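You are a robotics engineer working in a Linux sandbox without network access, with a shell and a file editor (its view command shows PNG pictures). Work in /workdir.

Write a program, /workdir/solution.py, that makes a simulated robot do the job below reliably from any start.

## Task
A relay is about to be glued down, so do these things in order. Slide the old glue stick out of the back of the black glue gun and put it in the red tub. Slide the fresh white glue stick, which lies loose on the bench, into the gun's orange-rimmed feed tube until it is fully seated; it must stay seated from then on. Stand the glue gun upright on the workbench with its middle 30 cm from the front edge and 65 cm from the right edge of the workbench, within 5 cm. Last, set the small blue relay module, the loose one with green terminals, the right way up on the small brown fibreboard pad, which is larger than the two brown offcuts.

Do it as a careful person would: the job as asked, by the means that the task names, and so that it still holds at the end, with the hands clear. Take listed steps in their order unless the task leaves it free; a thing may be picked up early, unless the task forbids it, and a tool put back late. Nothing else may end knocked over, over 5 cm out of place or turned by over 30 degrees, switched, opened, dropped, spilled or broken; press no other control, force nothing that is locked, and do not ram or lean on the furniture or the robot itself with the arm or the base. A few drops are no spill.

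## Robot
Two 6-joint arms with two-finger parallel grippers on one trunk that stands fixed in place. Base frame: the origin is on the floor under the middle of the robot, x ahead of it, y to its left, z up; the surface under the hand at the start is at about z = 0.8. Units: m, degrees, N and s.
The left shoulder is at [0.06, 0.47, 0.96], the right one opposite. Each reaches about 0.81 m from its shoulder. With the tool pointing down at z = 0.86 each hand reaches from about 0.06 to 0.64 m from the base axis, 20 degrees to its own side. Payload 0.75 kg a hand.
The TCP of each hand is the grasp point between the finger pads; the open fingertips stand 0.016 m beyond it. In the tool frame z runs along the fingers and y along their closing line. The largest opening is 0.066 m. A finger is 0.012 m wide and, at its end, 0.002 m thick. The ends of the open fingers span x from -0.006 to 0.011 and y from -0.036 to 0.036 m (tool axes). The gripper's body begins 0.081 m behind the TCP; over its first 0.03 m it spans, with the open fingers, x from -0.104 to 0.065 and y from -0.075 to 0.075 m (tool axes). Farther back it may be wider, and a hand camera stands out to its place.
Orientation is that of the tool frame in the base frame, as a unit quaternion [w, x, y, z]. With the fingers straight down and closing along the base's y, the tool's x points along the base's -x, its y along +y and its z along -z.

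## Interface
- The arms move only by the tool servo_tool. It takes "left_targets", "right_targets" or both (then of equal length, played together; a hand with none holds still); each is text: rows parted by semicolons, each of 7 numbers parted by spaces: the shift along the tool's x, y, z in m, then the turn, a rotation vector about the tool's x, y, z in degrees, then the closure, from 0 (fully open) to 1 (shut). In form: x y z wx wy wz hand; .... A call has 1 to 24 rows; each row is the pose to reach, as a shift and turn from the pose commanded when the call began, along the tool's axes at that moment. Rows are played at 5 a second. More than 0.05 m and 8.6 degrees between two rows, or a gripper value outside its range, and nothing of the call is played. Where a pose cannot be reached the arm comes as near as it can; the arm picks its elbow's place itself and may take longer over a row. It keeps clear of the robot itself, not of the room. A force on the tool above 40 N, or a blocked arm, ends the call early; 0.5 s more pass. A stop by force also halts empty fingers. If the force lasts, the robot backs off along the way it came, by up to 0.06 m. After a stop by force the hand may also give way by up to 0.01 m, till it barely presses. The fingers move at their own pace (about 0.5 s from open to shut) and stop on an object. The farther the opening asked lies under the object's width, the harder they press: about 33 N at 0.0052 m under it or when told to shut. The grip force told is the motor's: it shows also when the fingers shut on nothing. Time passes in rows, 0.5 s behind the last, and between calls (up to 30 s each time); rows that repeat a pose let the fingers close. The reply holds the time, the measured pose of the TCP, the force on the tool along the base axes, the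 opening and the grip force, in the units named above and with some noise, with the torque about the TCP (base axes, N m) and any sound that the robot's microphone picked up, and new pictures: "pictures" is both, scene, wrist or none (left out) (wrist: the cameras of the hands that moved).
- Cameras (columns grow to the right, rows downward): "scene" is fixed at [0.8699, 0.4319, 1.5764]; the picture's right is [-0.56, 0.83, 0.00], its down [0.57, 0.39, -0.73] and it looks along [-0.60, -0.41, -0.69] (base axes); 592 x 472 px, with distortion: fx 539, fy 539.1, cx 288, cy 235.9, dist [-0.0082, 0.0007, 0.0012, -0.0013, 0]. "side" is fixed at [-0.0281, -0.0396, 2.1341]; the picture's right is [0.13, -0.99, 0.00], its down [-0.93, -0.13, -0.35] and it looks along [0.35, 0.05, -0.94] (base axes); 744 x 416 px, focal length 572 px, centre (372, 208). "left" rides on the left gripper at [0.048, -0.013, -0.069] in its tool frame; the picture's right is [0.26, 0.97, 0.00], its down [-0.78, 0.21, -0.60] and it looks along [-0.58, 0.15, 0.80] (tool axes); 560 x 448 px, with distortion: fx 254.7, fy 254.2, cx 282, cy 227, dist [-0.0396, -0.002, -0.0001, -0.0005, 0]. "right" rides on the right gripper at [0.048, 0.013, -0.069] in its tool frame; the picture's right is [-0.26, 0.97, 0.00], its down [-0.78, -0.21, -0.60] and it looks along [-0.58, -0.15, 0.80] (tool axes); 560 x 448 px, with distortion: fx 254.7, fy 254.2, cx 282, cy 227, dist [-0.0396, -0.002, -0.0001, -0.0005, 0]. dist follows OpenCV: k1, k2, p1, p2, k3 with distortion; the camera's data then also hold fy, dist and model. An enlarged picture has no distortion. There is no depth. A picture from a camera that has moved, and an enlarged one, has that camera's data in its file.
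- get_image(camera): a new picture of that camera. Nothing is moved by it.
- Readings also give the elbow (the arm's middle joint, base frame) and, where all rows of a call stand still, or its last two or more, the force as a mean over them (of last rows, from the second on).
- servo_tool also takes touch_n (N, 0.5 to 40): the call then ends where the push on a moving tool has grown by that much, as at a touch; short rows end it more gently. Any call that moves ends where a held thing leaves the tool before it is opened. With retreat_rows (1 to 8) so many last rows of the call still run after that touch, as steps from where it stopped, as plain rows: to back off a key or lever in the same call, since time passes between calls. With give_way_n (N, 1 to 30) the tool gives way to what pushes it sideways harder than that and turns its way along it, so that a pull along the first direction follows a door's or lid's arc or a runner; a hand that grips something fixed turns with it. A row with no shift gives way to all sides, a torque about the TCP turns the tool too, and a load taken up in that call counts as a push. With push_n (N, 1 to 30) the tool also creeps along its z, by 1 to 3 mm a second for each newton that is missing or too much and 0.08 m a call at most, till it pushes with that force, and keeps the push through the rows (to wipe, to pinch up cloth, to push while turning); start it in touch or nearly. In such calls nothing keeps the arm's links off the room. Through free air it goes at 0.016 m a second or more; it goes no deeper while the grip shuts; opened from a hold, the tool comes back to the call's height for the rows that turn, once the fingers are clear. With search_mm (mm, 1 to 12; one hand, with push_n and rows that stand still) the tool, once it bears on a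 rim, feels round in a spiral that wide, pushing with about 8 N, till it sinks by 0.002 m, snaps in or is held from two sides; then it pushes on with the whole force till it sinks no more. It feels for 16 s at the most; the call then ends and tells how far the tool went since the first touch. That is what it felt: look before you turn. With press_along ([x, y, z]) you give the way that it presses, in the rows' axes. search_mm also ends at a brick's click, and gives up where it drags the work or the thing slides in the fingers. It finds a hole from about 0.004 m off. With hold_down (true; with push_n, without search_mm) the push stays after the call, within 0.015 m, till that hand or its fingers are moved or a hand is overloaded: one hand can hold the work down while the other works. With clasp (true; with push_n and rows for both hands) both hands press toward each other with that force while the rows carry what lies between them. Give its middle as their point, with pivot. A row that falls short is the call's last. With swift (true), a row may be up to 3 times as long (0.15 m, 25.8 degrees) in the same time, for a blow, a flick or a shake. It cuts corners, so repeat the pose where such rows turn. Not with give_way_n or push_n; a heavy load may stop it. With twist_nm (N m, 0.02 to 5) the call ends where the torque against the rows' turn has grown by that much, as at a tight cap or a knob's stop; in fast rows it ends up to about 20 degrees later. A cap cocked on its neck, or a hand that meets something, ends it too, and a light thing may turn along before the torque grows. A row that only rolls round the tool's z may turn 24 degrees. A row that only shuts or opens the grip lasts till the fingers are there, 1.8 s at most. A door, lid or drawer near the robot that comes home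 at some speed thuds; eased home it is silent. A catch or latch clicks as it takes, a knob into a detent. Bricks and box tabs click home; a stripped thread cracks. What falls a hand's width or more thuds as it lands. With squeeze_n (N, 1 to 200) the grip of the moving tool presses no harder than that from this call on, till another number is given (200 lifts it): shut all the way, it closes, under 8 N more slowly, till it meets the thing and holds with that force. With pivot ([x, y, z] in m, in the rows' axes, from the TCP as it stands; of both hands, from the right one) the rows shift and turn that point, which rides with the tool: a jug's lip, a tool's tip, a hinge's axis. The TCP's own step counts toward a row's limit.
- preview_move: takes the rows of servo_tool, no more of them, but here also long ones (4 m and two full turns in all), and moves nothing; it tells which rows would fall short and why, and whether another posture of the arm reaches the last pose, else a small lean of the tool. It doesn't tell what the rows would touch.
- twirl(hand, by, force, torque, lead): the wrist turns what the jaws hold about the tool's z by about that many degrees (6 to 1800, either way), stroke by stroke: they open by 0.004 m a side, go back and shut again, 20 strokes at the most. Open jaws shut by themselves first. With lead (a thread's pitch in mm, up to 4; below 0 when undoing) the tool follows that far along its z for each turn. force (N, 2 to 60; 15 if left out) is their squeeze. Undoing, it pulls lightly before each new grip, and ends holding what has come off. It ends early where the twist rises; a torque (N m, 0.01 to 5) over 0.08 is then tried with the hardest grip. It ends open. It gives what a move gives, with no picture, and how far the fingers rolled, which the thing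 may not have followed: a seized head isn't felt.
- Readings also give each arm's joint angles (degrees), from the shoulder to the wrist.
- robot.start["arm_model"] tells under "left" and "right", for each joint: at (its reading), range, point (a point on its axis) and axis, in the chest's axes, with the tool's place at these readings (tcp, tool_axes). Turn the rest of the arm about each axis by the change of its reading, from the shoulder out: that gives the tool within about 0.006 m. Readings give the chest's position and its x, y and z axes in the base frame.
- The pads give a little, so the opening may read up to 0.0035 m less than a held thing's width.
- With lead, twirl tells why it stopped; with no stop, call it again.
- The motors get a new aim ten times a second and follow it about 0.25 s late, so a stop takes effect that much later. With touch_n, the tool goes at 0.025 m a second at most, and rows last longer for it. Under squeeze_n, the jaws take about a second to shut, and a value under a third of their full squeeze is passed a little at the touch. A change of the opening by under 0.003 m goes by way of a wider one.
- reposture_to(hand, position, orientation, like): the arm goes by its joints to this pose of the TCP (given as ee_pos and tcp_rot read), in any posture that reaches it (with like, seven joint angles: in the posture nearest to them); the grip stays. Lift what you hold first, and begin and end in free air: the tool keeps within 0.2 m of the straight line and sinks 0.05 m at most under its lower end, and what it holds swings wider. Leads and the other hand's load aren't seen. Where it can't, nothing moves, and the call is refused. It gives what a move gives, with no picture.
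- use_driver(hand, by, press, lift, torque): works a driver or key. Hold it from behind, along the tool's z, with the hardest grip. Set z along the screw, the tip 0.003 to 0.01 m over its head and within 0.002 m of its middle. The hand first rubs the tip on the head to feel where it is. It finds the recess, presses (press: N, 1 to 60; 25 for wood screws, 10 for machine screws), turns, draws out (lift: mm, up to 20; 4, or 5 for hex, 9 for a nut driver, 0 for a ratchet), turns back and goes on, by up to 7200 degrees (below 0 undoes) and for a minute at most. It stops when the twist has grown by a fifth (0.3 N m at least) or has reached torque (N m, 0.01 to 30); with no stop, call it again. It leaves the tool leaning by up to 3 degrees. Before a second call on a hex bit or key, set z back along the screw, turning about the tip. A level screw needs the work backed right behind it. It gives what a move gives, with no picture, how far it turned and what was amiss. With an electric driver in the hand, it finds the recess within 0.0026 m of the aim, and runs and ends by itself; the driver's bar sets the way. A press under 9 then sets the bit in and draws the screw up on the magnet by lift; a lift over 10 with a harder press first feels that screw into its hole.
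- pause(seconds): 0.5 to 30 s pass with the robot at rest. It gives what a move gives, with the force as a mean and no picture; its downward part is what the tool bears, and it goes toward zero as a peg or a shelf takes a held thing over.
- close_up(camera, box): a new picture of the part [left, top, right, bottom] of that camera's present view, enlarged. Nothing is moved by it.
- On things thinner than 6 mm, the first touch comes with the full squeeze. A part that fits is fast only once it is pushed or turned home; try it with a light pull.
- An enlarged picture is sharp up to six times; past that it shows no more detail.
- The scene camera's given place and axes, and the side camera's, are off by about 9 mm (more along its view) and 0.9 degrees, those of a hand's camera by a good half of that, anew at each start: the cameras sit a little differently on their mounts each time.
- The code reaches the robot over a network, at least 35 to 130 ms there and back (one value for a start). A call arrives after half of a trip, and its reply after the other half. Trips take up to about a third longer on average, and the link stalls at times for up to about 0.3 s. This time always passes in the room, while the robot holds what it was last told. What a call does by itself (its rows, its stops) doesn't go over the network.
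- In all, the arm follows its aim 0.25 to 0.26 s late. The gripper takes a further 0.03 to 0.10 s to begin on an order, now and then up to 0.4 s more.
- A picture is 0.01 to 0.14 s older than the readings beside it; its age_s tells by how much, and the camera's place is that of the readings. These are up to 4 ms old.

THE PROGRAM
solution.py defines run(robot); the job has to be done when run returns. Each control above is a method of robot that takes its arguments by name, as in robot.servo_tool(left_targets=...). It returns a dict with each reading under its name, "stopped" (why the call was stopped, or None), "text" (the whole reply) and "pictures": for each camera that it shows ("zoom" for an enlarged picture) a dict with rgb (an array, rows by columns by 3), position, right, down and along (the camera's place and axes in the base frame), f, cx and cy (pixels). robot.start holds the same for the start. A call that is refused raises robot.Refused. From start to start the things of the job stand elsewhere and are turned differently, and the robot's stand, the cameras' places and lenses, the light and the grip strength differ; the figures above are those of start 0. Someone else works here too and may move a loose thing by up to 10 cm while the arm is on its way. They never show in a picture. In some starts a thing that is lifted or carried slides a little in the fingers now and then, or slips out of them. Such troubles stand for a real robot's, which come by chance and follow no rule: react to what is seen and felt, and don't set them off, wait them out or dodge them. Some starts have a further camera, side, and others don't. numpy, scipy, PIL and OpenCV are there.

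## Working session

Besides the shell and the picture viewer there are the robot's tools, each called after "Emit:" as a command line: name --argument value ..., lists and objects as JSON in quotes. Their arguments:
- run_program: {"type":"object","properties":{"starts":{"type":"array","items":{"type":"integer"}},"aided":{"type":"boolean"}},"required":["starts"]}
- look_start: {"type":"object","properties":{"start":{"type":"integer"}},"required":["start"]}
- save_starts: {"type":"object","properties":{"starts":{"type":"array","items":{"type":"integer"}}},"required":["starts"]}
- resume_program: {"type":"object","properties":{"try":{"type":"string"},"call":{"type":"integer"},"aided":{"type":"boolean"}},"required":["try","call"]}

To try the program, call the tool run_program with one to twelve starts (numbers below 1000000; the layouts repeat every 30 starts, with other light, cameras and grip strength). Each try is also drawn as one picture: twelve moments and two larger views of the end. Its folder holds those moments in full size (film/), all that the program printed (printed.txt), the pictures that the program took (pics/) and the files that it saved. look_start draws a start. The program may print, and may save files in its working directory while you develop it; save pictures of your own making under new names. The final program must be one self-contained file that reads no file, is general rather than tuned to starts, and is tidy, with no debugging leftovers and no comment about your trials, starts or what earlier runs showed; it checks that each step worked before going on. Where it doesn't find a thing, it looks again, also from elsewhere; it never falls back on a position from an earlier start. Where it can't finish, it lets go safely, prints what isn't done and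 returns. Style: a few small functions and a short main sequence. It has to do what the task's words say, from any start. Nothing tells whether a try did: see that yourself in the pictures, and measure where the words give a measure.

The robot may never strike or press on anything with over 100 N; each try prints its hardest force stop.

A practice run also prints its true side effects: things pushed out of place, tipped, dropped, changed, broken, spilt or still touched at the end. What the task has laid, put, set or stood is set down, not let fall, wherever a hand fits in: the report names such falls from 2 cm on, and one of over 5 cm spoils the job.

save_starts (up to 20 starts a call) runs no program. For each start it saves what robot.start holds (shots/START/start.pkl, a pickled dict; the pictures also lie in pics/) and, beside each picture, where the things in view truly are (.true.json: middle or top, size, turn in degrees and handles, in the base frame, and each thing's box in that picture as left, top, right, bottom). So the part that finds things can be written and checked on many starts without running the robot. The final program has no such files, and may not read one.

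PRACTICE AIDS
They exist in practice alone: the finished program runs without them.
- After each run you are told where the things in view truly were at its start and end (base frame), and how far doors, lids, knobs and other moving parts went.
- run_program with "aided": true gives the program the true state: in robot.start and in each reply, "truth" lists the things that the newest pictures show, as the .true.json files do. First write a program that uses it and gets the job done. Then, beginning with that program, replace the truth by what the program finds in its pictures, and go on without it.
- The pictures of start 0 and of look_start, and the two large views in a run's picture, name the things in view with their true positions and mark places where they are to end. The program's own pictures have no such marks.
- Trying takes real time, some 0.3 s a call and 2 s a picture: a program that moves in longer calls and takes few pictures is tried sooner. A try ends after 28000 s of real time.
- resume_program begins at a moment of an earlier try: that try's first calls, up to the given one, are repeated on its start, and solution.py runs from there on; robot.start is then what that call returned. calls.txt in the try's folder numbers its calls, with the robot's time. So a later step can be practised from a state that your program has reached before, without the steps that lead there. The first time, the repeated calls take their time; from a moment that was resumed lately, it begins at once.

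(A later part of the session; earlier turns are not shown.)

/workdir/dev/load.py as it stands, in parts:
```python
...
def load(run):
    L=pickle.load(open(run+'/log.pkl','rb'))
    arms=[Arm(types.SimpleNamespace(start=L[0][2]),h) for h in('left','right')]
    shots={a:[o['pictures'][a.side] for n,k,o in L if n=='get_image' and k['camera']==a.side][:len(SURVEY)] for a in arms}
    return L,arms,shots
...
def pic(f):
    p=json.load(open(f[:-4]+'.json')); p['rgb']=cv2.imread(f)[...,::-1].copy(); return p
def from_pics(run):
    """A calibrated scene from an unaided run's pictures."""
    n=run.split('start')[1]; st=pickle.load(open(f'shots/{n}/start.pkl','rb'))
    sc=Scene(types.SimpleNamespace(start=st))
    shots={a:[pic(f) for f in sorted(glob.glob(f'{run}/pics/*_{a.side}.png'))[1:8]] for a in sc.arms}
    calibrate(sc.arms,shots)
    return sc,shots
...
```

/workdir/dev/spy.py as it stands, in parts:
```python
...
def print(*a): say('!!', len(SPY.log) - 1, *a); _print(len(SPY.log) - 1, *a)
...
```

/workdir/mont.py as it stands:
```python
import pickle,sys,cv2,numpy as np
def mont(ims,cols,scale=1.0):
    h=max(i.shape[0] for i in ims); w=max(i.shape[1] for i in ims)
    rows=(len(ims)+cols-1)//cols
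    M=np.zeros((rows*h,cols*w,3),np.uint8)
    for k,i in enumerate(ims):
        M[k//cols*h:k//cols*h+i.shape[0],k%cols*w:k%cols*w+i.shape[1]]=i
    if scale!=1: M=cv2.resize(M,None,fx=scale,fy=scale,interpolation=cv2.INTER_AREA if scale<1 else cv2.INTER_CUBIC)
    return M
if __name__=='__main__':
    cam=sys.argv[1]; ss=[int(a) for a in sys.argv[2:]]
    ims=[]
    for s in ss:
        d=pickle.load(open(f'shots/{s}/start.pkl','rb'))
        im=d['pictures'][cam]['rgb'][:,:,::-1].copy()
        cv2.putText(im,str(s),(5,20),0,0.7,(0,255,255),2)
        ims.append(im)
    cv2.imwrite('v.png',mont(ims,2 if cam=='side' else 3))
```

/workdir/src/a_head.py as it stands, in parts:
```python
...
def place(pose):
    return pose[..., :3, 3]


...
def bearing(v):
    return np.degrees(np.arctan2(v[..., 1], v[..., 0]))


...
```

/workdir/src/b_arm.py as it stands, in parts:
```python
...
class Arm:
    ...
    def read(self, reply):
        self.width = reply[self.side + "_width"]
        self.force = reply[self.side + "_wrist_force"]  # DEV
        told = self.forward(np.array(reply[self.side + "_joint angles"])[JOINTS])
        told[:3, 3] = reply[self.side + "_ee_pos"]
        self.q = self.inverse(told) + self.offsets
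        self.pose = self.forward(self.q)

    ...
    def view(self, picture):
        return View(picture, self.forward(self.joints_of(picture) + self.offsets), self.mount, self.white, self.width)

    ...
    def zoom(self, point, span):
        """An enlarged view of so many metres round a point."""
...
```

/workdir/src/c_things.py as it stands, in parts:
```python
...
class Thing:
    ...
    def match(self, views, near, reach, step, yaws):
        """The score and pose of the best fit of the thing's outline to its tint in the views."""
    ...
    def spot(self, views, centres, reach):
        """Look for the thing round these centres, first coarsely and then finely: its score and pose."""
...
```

View /workdir/v.png

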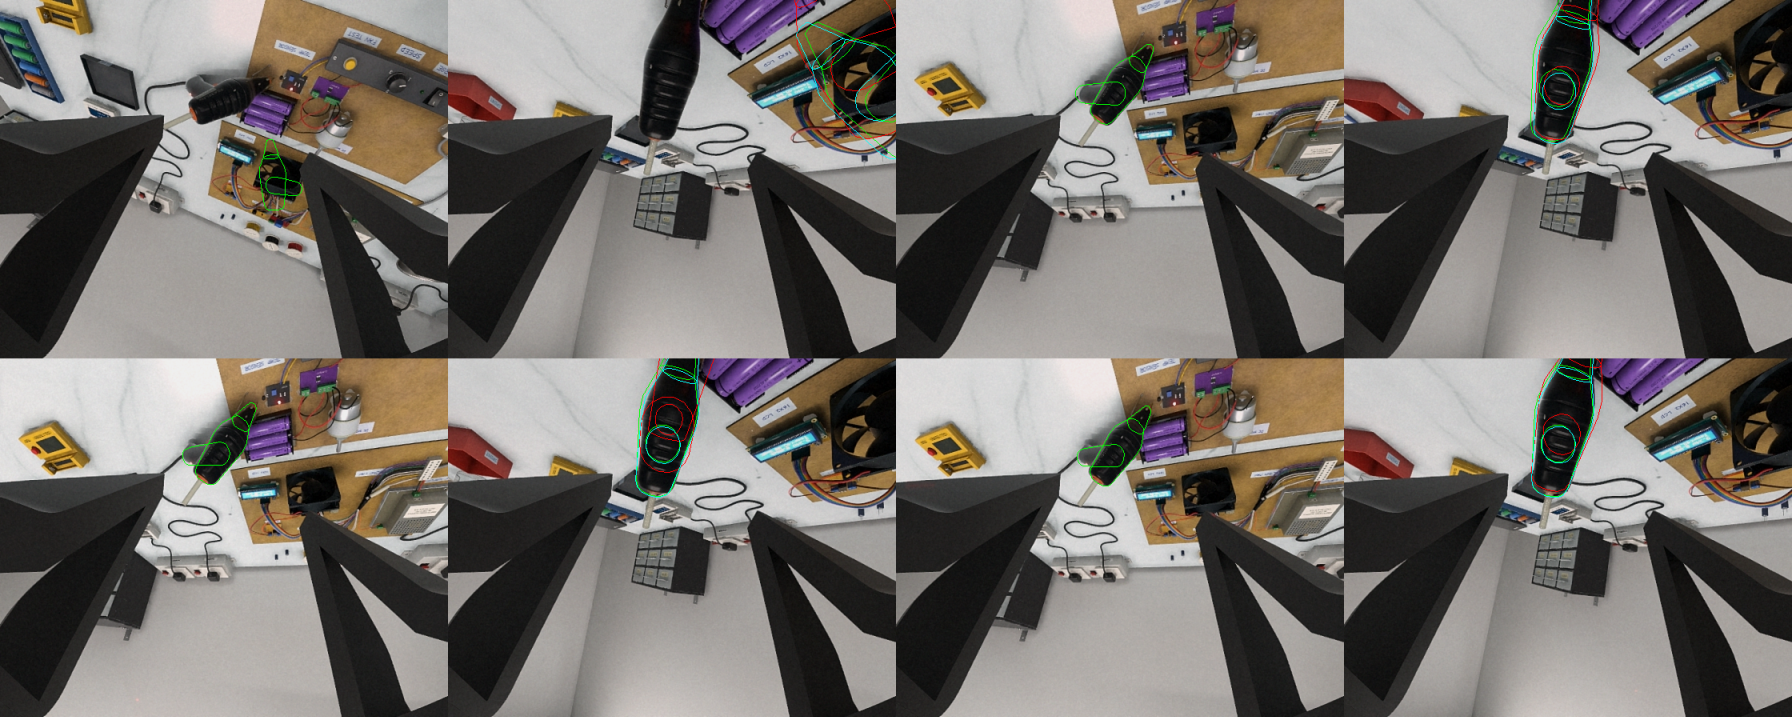

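Emit:
save_starts --starts '[107,108,109,110,111,112,113,114,115,116,118,3000,4021,5012,6003,7024,8015,9006,10027,11018]'

```text
shots/107: start.pkl, pics/000_scene.true.json, pics/000_right.true.json, pics/000_left.true.json, pics/000_side.true.json
shots/108: start.pkl, pics/000_scene.true.json, pics/000_right.true.json, pics/000_left.true.json, pics/000_side.true.json
shots/109: start.pkl, pics/000_scene.true.json, pics/000_right.true.json, pics/000_left.true.json, pics/000_side.true.json
shots/110: start.pkl, pics/000_scene.true.json, pics/000_right.true.json, pics/000_left.true.json, pics/000_side.true.json
shots/111: start.pkl, pics/000_scene.true.json, pics/000_right.true.json, pics/000_left.true.json, pics/000_side.true.json
shots/112: start.pkl, pics/000_scene.true.json, pics/000_right.true.json, pics/000_left.true.json, pics/000_side.true.json
shots/113: start.pkl, pics/000_scene.true.json, pics/000_right.true.json, pics/000_left.true.json, pics/000_side.true.json
shots/114: start.pkl, pics/000_scene.true.json, pics/000_right.true.json, pics/000_left.true.json, pics/000_side.true.json
shots/115: start.pkl, pics/000_scene.true.json, pics/000_right.true.json, pics/000_left.true.json, pics/000_side.true.json
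shots/116: start.pkl, pics/000_scene.true.json, pics/000_right.true.json, pics/000_left.true.json, pics/000_side.true.json
shots/118: start.pkl, pics/000_scene.true.json, pics/000_right.true.json, pics/000_left.true.json, pics/000_side.true.json
shots/3000: start.pkl, pics/000_scene.true.json, pics/000_right.true.json, pics/000_left.true.json, pics/000_side.true.json
shots/4021: start.pkl, pics/000_scene.true.json, pics/000_right.true.json, pics/000_left.true.json, pics/000_side.true.json
shots/5012: start.pkl, pics/000_scene.true.json, pics/000_right.true.json, pics/000_left.true.json, pics/000_side.true.json
shots/6003: start.pkl, pics/000_scene.true.json, pics/000_right.true.json, pics/000_left.true.json, pics/000_side.true.json
shots/7024: start.pkl, pics/000_scene.true.json, pics/000_right.true.json, pics/000_left.true.json, pics/000_side.true.json
shots/8015: start.pkl, pics/000_scene.true.json, pics/000_right.true.json, pics/000_left.true.json, pics/000_side.true.json
shots/9006: start.pkl, pics/000_scene.true.json, pics/000_right.true.json, pics/000_left.true.json, pics/000_side.true.json
shots/10027: start.pkl, pics/000_scene.true.json, pics/000_right.true.json, pics/000_left.true.json, pics/000_side.true.json
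shots/11018: start.pkl, pics/000_scene.true.json, pics/000_right.true.json, pics/000_left.true.json, pics/000_side.true.json
```

Emit:
save_starts --starts '[12009,13030,14021,21012,33013,57015,81027,93029,105002,117008,129004,141019,153025]'

```text
shots/12009: start.pkl, pics/000_scene.true.json, pics/000_right.true.json, pics/000_left.true.json, pics/000_side.true.json
shots/13030: start.pkl, pics/000_scene.true.json, pics/000_right.true.json, pics/000_left.true.json, pics/000_side.true.json
shots/14021: start.pkl, pics/000_scene.true.json, pics/000_right.true.json, pics/000_left.true.json, pics/000_side.true.json
shots/21012: start.pkl, pics/000_scene.true.json, pics/000_right.true.json, pics/000_left.true.json, pics/000_side.true.json
shots/33013: start.pkl, pics/000_scene.true.json, pics/000_right.true.json, pics/000_left.true.json, pics/000_side.true.json
shots/57015: start.pkl, pics/000_scene.true.json, pics/000_right.true.json, pics/000_left.true.json, pics/000_side.true.json
shots/81027: start.pkl, pics/000_scene.true.json, pics/000_right.true.json, pics/000_left.true.json, pics/000_side.true.json
shots/93029: start.pkl, pics/000_scene.true.json, pics/000_right.true.json, pics/000_left.true.json, pics/000_side.true.json
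shots/105002: start.pkl, pics/000_scene.true.json, pics/000_right.true.json, pics/000_left.true.json, pics/000_side.true.json
shots/117008: start.pkl, pics/000_scene.true.json, pics/000_right.true.json, pics/000_left.true.json, pics/000_side.true.json
shots/129004: start.pkl, pics/000_scene.true.json, pics/000_right.true.json, pics/000_left.true.json, pics/000_side.true.json
shots/141019: start.pkl, pics/000_scene.true.json, pics/000_right.true.json, pics/000_left.true.json, pics/000_side.true.json
shots/153025: start.pkl, pics/000_scene.true.json, pics/000_right.true.json, pics/000_left.true.json, pics/000_side.true.json
```

```bash
cd /workdir; ls -d runs/02[0-8]* | tr '\n' ' '; nproc; free -g; df -h . | tail -1
```

```text
runs/020_start29 runs/021_start10 runs/021_start11 runs/021_start12 runs/021_start13 runs/021_start14 runs/021_start8 runs/022_start10 runs/022_start11 runs/022_start12 runs/022_start13 runs/022_start14 runs/022_start15 runs/022_start16 runs/022_start8 runs/023_start107 runs/023_start108 runs/023_start109 runs/023_start110 runs/023_start111 runs/023_start112 runs/023_start113 runs/023_start114 runs/023_start115 runs/023_start116 runs/023_start118 runs/024_start10027 runs/024_start11018 runs/024_start12009 runs/024_start13030 runs/024_start14021 runs/024_start3000 runs/024_start4021 runs/024_start5012 runs/024_start6003 runs/024_start7024 runs/024_start8015 runs/024_start9006 runs/025_start4021 runs/025_start5012 runs/025_start7024 runs/025_start8015 runs/026_start11018 runs/026_start112 runs/026_start4021 runs/026_start5012 runs/027_start109 runs/027_start113 runs/027_start3000 runs/028_start105002 runs/028_start117008 runs/028_start129004 runs/028_start141019 runs/028_start153025 runs/028_start21012 runs/028_start33013 runs/028_start45014 runs/028_start57015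 runs/028_start69016 runs/028_start81027 runs/028_start93029 2
               total        used        free      shared  buff/cache   available
Mem:               3           0           3           0           0           3
Swap:              0           0           0
/dev/vda        252G  7.7G   74G  10% /
```

```bash
cd /workdir; mkdir -p old4; cp src/*.py old4/; cat > dev/t_gm.py <<'E'
exec(open('dev/load.py').read())
say=note=lambda *a:None
runs=sorted(glob.glob('runs/023*')+glob.glob('runs/024*')+glob.glob('runs/028*'))[int(sys.argv[1])::2]
for run in runs:
    sc,shots=from_pics(run); g=sc.gun; n=run.split('start')[1]
    pickle.dump([(a.offsets,a.mount,a.white) for a in sc.arms],open(f'shots/{n}/cal.pkl','wb'))
    t=[t for t in json.load(open(f'shots/{n}/pics/000_scene.true.json'))['things'] if t['name']=='glue gun'][0]
    c=np.array(t['centre'])
    views=[a.view(p) for a in sc.arms for p in shots[a]]
    fs=[f for f in sorted(glob.glob(run+'/pics/*.png')) if not os.path.basename(f).startswith('000')]
    f=fs[14]; arm=sc.arms['right' in f]; v=arm.view(pic(f))
    yaws=np.arange(0,360,200*g.grain/g.radius)
    def both(vs):
        tr=g.spot(vs,[c],0.02)
        fa=max((g.match(vs,c+(dx,dy,0),0.04,g.grain,yaws) for dx in (-.16,-.08,0,.08,.16) for dy in (-.16,-.08,0,.08,.16) if max(abs(dx),abs(dy))>0.1),key=lambda x:x[0])
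        return f'true {tr[0]:.2f} d {(place(tr[1])-c)[:2].round(3)*1000} yaw {bearing(tr[1][:,0]):.0f} false {fa[0]:.2f} at {(place(fa[1])-c)[:2].round(2)*100}'
    print(n,'| survey',both(views),'| look',both([v]),flush=True)
E
(python dev/t_gm.py 0 > /tmp/a0 & python dev/t_gm.py 1 > /tmp/a1; wait); cat /tmp/a0 /tmp/a1
```

```text
107 | survey true 0.53 d [4. 2.] yaw 114 false 0.31 at [12. 15.] | look true 0.69 d [5. 1.] yaw 114 false 0.49 at [10. 16.]
109 | survey true 0.55 d [2. 9.] yaw 113 false 0.30 at [12. 15.] | look true 0.69 d [ 5. 11.] yaw 117 false 0.52 at [ 9. 15.]
111 | survey true 0.53 d [0. 6.] yaw 113 false 0.28 at [12. 14.] | look true 0.69 d [1. 6.] yaw 113 false 0.46 at [12. 15.]
113 | survey true 0.55 d [-8.  4.] yaw 112 false 0.30 at [12. 15.] | look true 0.69 d [-8.  8.] yaw 116 false 0.56 at [11. 14.]
115 | survey true 0.52 d [-6.  3.] yaw 113 false 0.34 at [12. 15.] | look true 0.66 d [-6.  3.] yaw 114 false 0.49 at [ 9. 14.]
118 | survey true 0.55 d [ 6. -8.] yaw 113 false 0.34 at [14. 13.] | look true 0.67 d [ 6. -8.] yaw 115 false 0.56 at [11. 13.]
11018 | survey true 0.54 d [-1.  2.] yaw 112 false 0.31 at [12. 14.] | look true 0.69 d [-1.  2.] yaw 114 false 0.49 at [12. 15.]
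13030 | survey true 0.52 d [ 3. -4.] yaw 113 false 0.31 at [12. 14.] | look true 0.69 d [ 4. -3.] yaw 113 false 0.47 at [14. 14.]
3000 | survey true 0.56 d [1. 1.] yaw 114 false 0.30 at [11. 14.] | look true 0.67 d [2. 3.] yaw 117 false 0.45 at [12. 13.]
5012 | survey true 0.57 d [0. 3.] yaw 114 false 0.31 at [12. 14.] | look true 0.69 d [0. 2.] yaw 114 false 0.54 at [12. 15.]
7024 | survey true 0.56 d [ 3. -3.] yaw 113 false 0.35 at [12. 14.] | look true 0.70 d [ 4. -1.] yaw 115 false 0.47 at [14. 14.]
9006 | survey true 0.54 d [ 5. -8.] yaw 113 false 0.31 at [14. 13.] | look true 0.68 d [ 5. -8.] yaw 113 false 0.60 at [12. 13.]
117008 | survey true 0.55 d [-1.  0.] yaw 112 false 0.30 at [12. 14.] | look true 0.67 d [-3.  3.] yaw 114 false 0.47 at [13. 15.]
141019 | survey true 0.54 d [4. 9.] yaw 114 false 0.30 at [14. 16.] | look true 0.00 d [-46. -46.] yaw -19 false 0.36 at [  2. -20.]
21012 | survey true 0.50 d [0. 5.] yaw 115 false 0.32 at [12. 14.] | look true 0.66 d [0. 4.] yaw 115 false 0.50 at [10. 15.]
45014 | survey true 0.53 d [0. 9.] yaw 114 false 0.37 at [12. 15.] | look true 0.68 d [0. 7.] yaw 114 false 0.58 at [12. 16.]
69016 | survey true 0.51 d [-6. -8.] yaw 111 false 0.34 at [10. 13.] | look true 0.66 d [-8. -4.] yaw 112 false 0.52 at [ 9. 13.]
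93029 | survey true 0.53 d [10.  0.] yaw 113 false 0.31 at [14. 14.] | look true 0.68 d [8. 2.] yaw 112 false 0.56 at [12. 16.]
108 | survey true 0.49 d [-2. -6.] yaw 112 false 0.33 at [12. 14.] | look true 0.69 d [-3. -4.] yaw 114 false 0.58 at [12. 14.]
110 | survey true 0.53 d [0. 3.] yaw 112 false 0.31 at [12. 16.] | look true 0.67 d [1. 6.] yaw 116 false 0.49 at [10. 14.]
112 | survey true 0.54 d [4. 0.] yaw 114 false 0.31 at [13. 16.] | look true 0.67 d [4. 0.] yaw 114 false 0.51 at [12. 14.]
114 | survey true 0.50 d [-5. -4.] yaw 112 false 0.29 at [10. 13.] | look true 0.00 d [-46. -46.] yaw -19 false 0.20 at [ -8. -12.]
116 | survey true 0.54 d [2. 0.] yaw 112 false 0.29 at [12. 16.] | look true 0.68 d [2. 2.] yaw 114 false 0.55 at [12. 14.]
10027 | survey true 0.55 d [6. 1.] yaw 116 false 0.33 at [12. 14.] | look true 0.73 d [ 8. -2.] yaw 114 false 0.45 at [12. 16.]
12009 | survey true 0.50 d [ 6. -1.] yaw 114 false 0.32 at [12. 14.] | look true 0.69 d [ 7. -2.] yaw 114 false 0.55 at [14. 14.]
14021 | survey true 0.57 d [ 8. -5.] yaw 114 false 0.35 at [12. 13.] | look true 0.73 d [ 8. -5.] yaw 114 false 0.46 at [12. 16.]
4021 | survey true 0.51 d [ 1. -5.] yaw 114 false 0.31 at [12. 14.] | look true 0.69 d [ 1. -5.] yaw 113 false 0.45 at [ 7. 14.]
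6003 | survey true 0.54 d [ 4. -2.] yaw 114 false 0.30 at [14. 15.] | look true 0.68 d [ 4. -3.] yaw 114 false 0.58 at [12. 14.]
8015 | survey true 0.55 d [6. 2.] yaw 114 false 0.30 at [12. 13.] | look true 0.67 d [7. 3.] yaw 115 false 0.54 at [11. 14.]
105002 | survey true 0.55 d [0. 2.] yaw 114 false 0.31 at [12. 14.] | look true 0.70 d [-0.  3.] yaw 114 false 0.56 at [12. 15.]
129004 | survey true 0.57 d [ 2. -4.] yaw 113 false 0.35 at [12. 14.] | look true 0.69 d [ 2. -2.] yaw 114 false 0.43 at [ 7. 14.]
153025 | survey true 0.54 d [-5.  3.] yaw 113 false 0.33 at [12. 15.] | look true 0.66 d [-6.  4.] yaw 116 false 0.45 at [-10.  20.]
33013 | survey true 0.53 d [3. 1.] yaw 114 false 0.34 at [12. 14.] | look true 0.68 d [ 4. -1.] yaw 114 false 0.53 at [14. 14.]
57015 | survey true 0.54 d [ 1. -7.] yaw 112 false 0.31 at [12. 13.] | look true 0.69 d [ 0. -6.] yaw 112 false 0.51 at [14. 14.]
81027 | survey true 0.56 d [ 2. -2.] yaw 114 false 0.33 at [12. 13.] | look true 0.72 d [ 2. -2.] yaw 114 false 0.45 at [10. 15.]
```

```bash
cd /workdir; sed -n 72,112p runs/028_start45014/calls.txt | tr '\n' ';'; cat > solution.py <<'E'
def run(robot):
    print({k: robot.start.get(k) for k in ('left_ee_pos', 'left_width', 'clock')})
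    robot.close_up(camera='scene', box=[60, 170, 400, 440])
    o = robot.get_image(camera='scene')
    for t in o['truth']:
        if t['name'] in ('glue gun', 'hot glue stick'): print(t)
E
```

```text
72 131.1 s servo_tool;73 133.7 s servo_tool;74 133.8 s get_image;75 135.4 s servo_tool;76 136.8 s servo_tool;77 138.2 s servo_tool;78 139.6 s servo_tool;79 141.0 s servo_tool;80 142.4 s servo_tool;81 143.8 s servo_tool;82 145.2 s servo_tool;83 146.6 s servo_tool;84 148.1 s servo_tool;85 149.5 s servo_tool;86 150.9 s servo_tool;87 152.3 s servo_tool;88 153.7 s servo_tool;89 155.1 s servo_tool;90 156.7 s servo_tool;91 159.4 s servo_tool;92 164.8 s servo_tool;93 167.2 s servo_tool;94 168.6 s servo_tool;95 170.1 s servo_tool;96 171.4 s servo_tool;97 172.9 s servo_tool;98 174.3 s servo_tool;99 175.9 s servo_tool;100 177.5 s servo_tool;101 180.2 s servo_tool;102 181.6 s servo_tool;103 182.5 s reposture_to;104 185.2 s servo_tool;105 185.3 s get_image;106 186.2 s reposture_to;107 190.5 s servo_tool;108 190.6 s close_up;109 190.7 s get_image;110 195.5 s servo_tool;111 195.6 s close_up;112 195.7 s get_image;
```

Emit:
resume_program --try "028_start45014" --call 92 --aided true

```text
start 45014: the program ran to its end; ended at 165 s after 2 calls; force stops 0; side effects: glue gun is still touched; picture: runs/032_start45014/film.png
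truly, at the start (base frame, m): hot glue stick middle [0.671, 0.146, 0.904], turned 113.0 degrees; spent cell tub middle [0.45, -0.174, 0.82], turned 71.0 degrees; hot glue stick middle [0.38, 0.045, 0.804], turned 174.0 degrees; glue gun feed tube top [0.658, 0.175, 0.866], turned -96.0 degrees; glue gun middle [0.669, 0.151, 0.86], turned 113.0 degrees; workbench middle [0.72, 0.26, 0.4], turned -90.0 degrees; relay module middle [0.286, 0.028, 0.808], turned 72.0 degrees; fibreboard mounting pad middle [0.358, 0.312, 0.803], turned -113.0 degrees; fan test button middle [0.588, 0.298, 0.825], slid to -0.0 (shut 0.0, open 0.002); test button middle [0.616, -0.189, 0.823], slid to -0.0 (shut 0.0, open 0.002); cap middle [0.415, -0.45, 0.929], turned -90.0 degrees; cell tester middle [0.63, -0.16, 0.815], turned -90.0 degrees; speed dial middle [0.588, 0.355, 0.829], turned to 0.0 degrees (shut 0.0, open 240.0)
truly, at the end (base frame, m): hot glue stick middle [0.469, 0.057, 0.905], turned 146.0 degrees; spent cell tub middle [0.45, -0.174, 0.82], turned 71.0 degrees; hot glue stick middle [0.38, 0.129, 0.803], turned 149.0 degrees; glue gun feed tube top [0.442, 0.075, 0.867], turned -51.0 degrees; glue gun middle [0.466, 0.063, 0.861], turned 153.0 degrees; workbench middle [0.72, 0.26, 0.4], turned -90.0 degrees; relay module middle [0.286, 0.028, 0.808], turned 72.0 degrees; fibreboard mounting pad middle [0.358, 0.312, 0.803], turned -113.0 degrees; glue gun trigger middle [0.467, 0.066, 0.84], turned to -0.0 degrees (shut 0.0, open 16.0); cap middle [0.415, -0.45, 0.929], turned -90.0 degrees; fan test button middle [0.588, 0.298, 0.825], slid to -0.0 (shut 0.0, open 0.002); lithium cell with the torn sleeve middle [0.676, 0.226, 0.814], turned 92.0 degrees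; cell tester middle [0.63, -0.16, 0.815], turned -90.0 degrees; purple lithium cell middle [0.696, 0.222, 0.814], turned -88.0 degrees; test button middle [0.616, -0.189, 0.823], slid to -0.0 (shut 0.0, open 0.002); bottle of rinse water middle [0.415, -0.45, 0.868], turned -90.0 degrees
truly, parts that move: fan test button slides from 0 (shut) to 2 (open) mm: -0 at the start, -0 to -0 on the way, -0 at the end; test button slides from 0 (shut) to 2 (open) mm: -0 at the start, -0 to -0 on the way, -0 at the end; speed dial turns from 0 (shut) to 240 (open) degrees: 0 at the start, 0 to 0 on the way, 0 at the end; load switch turns from -12 (shut) to 12 (open) degrees: -12 at the start, -12 to -12 on the way, -12 at the end; charge switch turns from -12 (shut) to 12 (open) degrees: -12 at the start, -12 to -12 on the way, -12 at the end; glue gun trigger turns from 0 (shut) to 16 (open) degrees: -0 at the start, -0 to -0 on the way, -0 at the end
{'left_ee_pos': [0.4549, 0.054, 0.9011], 'left_width': 0.036, 'clock': 164.8}
{'name': 'hot glue stick', 'centre': [0.469, 0.057, 0.905], 'size': [0.1, 0.007, 0.007], 'yaw': 146.0, 'tilt': 54, 'foot_top_z': [0.863, 0.947]}
{'name': 'hot glue stick', 'centre': [0.38, 0.129, 0.803], 'size': [0.1, 0.007, 0.007], 'yaw': 149.0, 'tilt': 15, 'foot_top_z': [0.799, 0.808]}
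{'name': 'glue gun', 'centre': [0.466, 0.064, 0.861], 'size': [0.146, 0.043, 0.119], 'yaw': 153.0, 'tilt': 6, 'foot_top_z': [0.798, 0.924], 'handles': [[0.498, 0.05, 0.843]]}
```

Emit:
resume_program --try "028_start45014" --call 91 --aided true

```text
start 45014: the program ran to its end; ended at 160 s after 2 calls; force stops 0; side effects: glue gun is still touched; picture: runs/033_start45014/film.png
truly, at the start (base frame, m): hot glue stick middle [0.671, 0.146, 0.904], turned 113.0 degrees; spent cell tub middle [0.45, -0.174, 0.82], turned 71.0 degrees; hot glue stick middle [0.38, 0.045, 0.804], turned 174.0 degrees; glue gun feed tube top [0.658, 0.175, 0.866], turned -96.0 degrees; glue gun middle [0.669, 0.151, 0.86], turned 113.0 degrees; workbench middle [0.72, 0.26, 0.4], turned -90.0 degrees; relay module middle [0.286, 0.028, 0.808], turned 72.0 degrees; fibreboard mounting pad middle [0.358, 0.312, 0.803], turned -113.0 degrees; fan test button middle [0.588, 0.298, 0.825], slid to -0.0 (shut 0.0, open 0.002); test button middle [0.616, -0.189, 0.823], slid to -0.0 (shut 0.0, open 0.002); cap middle [0.415, -0.45, 0.929], turned -90.0 degrees; cell tester middle [0.63, -0.16, 0.815], turned -90.0 degrees; speed dial middle [0.588, 0.355, 0.829], turned to 0.0 degrees (shut 0.0, open 240.0)
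truly, at the end (base frame, m): hot glue stick middle [0.672, 0.146, 0.929], turned 114.0 degrees; spent cell tub middle [0.45, -0.174, 0.82], turned 71.0 degrees; hot glue stick middle [0.38, 0.129, 0.803], turned 149.0 degrees; glue gun feed tube top [0.658, 0.176, 0.891], turned -97.0 degrees; glue gun middle [0.669, 0.152, 0.884], turned 113.0 degrees; workbench middle [0.72, 0.26, 0.4], turned -90.0 degrees; relay module middle [0.286, 0.028, 0.808], turned 72.0 degrees; fibreboard mounting pad middle [0.358, 0.312, 0.803], turned -113.0 degrees; glue gun trigger middle [0.668, 0.153, 0.864], turned to -0.0 degrees (shut 0.0, open 16.0); lithium cell with the torn sleeve middle [0.676, 0.226, 0.814], turned 92.0 degrees; purple lithium cell middle [0.696, 0.222, 0.814], turned -88.0 degrees; purple lithium cell middle [0.715, 0.228, 0.814], turned 92.0 degrees; red motor wire middle [0.657, 0.293, 0.838]; red battery wire middle [0.674, 0.285, 0.815]; black battery wire middle [0.676, 0.298, 0.831]; black current sensor link wire middle [0.662, 0.29, 0.81]
truly, parts that move: fan test button slides from 0 (shut) to 2 (open) mm: -0 at the start, -0 to -0 on the way, -0 at the end; test button slides from 0 (shut) to 2 (open) mm: -0 at the start, -0 to -0 on the way, -0 at the end; speed dial turns from 0 (shut) to 240 (open) degrees: 0 at the start, 0 to 0 on the way, 0 at the end; load switch turns from -12 (shut) to 12 (open) degrees: -12 at the start, -12 to -12 on the way, -12 at the end; charge switch turns from -12 (shut) to 12 (open) degrees: -12 at the start, -12 to -12 on the way, -12 at the end; glue gun trigger turns from 0 (shut) to 16 (open) degrees: -0 at the start, -0 to -0 on the way, -0 at the end
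{'left_ee_pos': [0.6629, 0.1617, 0.8977], 'left_width': 0.039, 'clock': 159.4}
{'name': 'hot glue stick', 'centre': [0.672, 0.146, 0.929], 'size': [0.1, 0.007, 0.007], 'yaw': 114.0, 'tilt': 50, 'foot_top_z': [0.888, 0.969]}
{'name': 'hot glue stick', 'centre': [0.38, 0.129, 0.803], 'size': [0.1, 0.007, 0.007], 'yaw': 149.0, 'tilt': 15, 'foot_top_z': [0.799, 0.808]}
{'name': 'glue gun', 'centre': [0.668, 0.152, 0.884], 'size': [0.146, 0.043, 0.119], 'yaw': 113.0, 'tilt': 1, 'foot_top_z': [0.823, 0.945], 'handles': [[0.682, 0.121, 0.866]]}
```

Emit:
resume_program --try "028_start45014" --call 93 --aided true

```text
start 45014: the program ran to its end; ended at 167 s after 2 calls; force stops 0; side effects: glue gun is still touched; picture: runs/034_start45014/film.png
truly, at the start (base frame, m): hot glue stick middle [0.671, 0.146, 0.904], turned 113.0 degrees; spent cell tub middle [0.45, -0.174, 0.82], turned 71.0 degrees; hot glue stick middle [0.38, 0.045, 0.804], turned 174.0 degrees; glue gun feed tube top [0.658, 0.175, 0.866], turned -96.0 degrees; glue gun middle [0.669, 0.151, 0.86], turned 113.0 degrees; workbench middle [0.72, 0.26, 0.4], turned -90.0 degrees; relay module middle [0.286, 0.028, 0.808], turned 72.0 degrees; fibreboard mounting pad middle [0.358, 0.312, 0.803], turned -113.0 degrees; fan test button middle [0.588, 0.298, 0.825], slid to -0.0 (shut 0.0, open 0.002); test button middle [0.616, -0.189, 0.823], slid to -0.0 (shut 0.0, open 0.002); cap middle [0.415, -0.45, 0.929], turned -90.0 degrees; cell tester middle [0.63, -0.16, 0.815], turned -90.0 degrees; speed dial middle [0.588, 0.355, 0.829], turned to 0.0 degrees (shut 0.0, open 240.0)
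truly, at the end (base frame, m): hot glue stick middle [0.417, 0.032, 0.906], turned 156.0 degrees; spent cell tub middle [0.45, -0.174, 0.82], turned 71.0 degrees; hot glue stick middle [0.336, 0.064, 0.804], turned 146.0 degrees; glue gun feed tube top [0.388, 0.044, 0.868], turned -41.0 degrees; glue gun middle [0.413, 0.038, 0.862], turned 164.0 degrees; workbench middle [0.72, 0.26, 0.4], turned -90.0 degrees; relay module middle [0.286, 0.028, 0.808], turned 72.0 degrees; fibreboard mounting pad middle [0.358, 0.312, 0.803], turned -113.0 degrees; glue gun trigger middle [0.413, 0.04, 0.841], turned to -0.0 degrees (shut 0.0, open 16.0); cap middle [0.415, -0.45, 0.929], turned -90.0 degrees; bottle of rinse water middle [0.415, -0.45, 0.868], turned -90.0 degrees; cell tester middle [0.63, -0.16, 0.815], turned -90.0 degrees; test button middle [0.616, -0.189, 0.823], slid to -0.0 (shut 0.0, open 0.002); flux cleaning toothbrush middle [0.325, -0.5, 0.808], turned -82.0 degrees; fan test button middle [0.588, 0.298, 0.825], slid to -0.0 (shut 0.0, open 0.002); lab beaker middle [0.43, -0.555, 0.847], turned -90.0 degrees
truly, parts that move: fan test button slides from 0 (shut) to 2 (open) mm: -0 at the start, -0 to -0 on the way, -0 at the end; test button slides from 0 (shut) to 2 (open) mm: -0 at the start, -0 to -0 on the way, -0 at the end; speed dial turns from 0 (shut) to 240 (open) degrees: 0 at the start, 0 to 0 on the way, 0 at the end; back holder bay spring slides from -2 (shut) to 1 (open) mm: -0.1 at the start, -0.1 to -0.1 on the way, -0.1 at the end; glue gun trigger turns from 0 (shut) to 16 (open) degrees: -0 at the start, -0 to -0 on the way, -0 at the end
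{'left_ee_pos': [0.4021, 0.0272, 0.9014], 'left_width': 0.036, 'clock': 167.2}
{'name': 'hot glue stick', 'centre': [0.417, 0.032, 0.906], 'size': [0.1, 0.007, 0.007], 'yaw': 156.0, 'tilt': 54, 'foot_top_z': [0.864, 0.948]}
{'name': 'hot glue stick', 'centre': [0.336, 0.064, 0.804], 'size': [0.1, 0.007, 0.007], 'yaw': 146.0, 'tilt': 135, 'foot_top_z': [0.799, 0.809]}
{'name': 'glue gun', 'centre': [0.413, 0.038, 0.862], 'size': [0.146, 0.043, 0.119], 'yaw': 164.0, 'tilt': 6, 'foot_top_z': [0.799, 0.925], 'handles': [[0.446, 0.03, 0.844]]}
```

```bash
cd /workdir; python - <<'E'
import cv2,glob,numpy as np
from mont import mont
ims=[cv2.imread(sorted(glob.glob(f'runs/{r}_start45014/pics/*zoom.png'))[0]) for r in ('033','032','034')]
cv2.imwrite('v.png',mont(ims,3,1))
E
```

```text
(no output)
```

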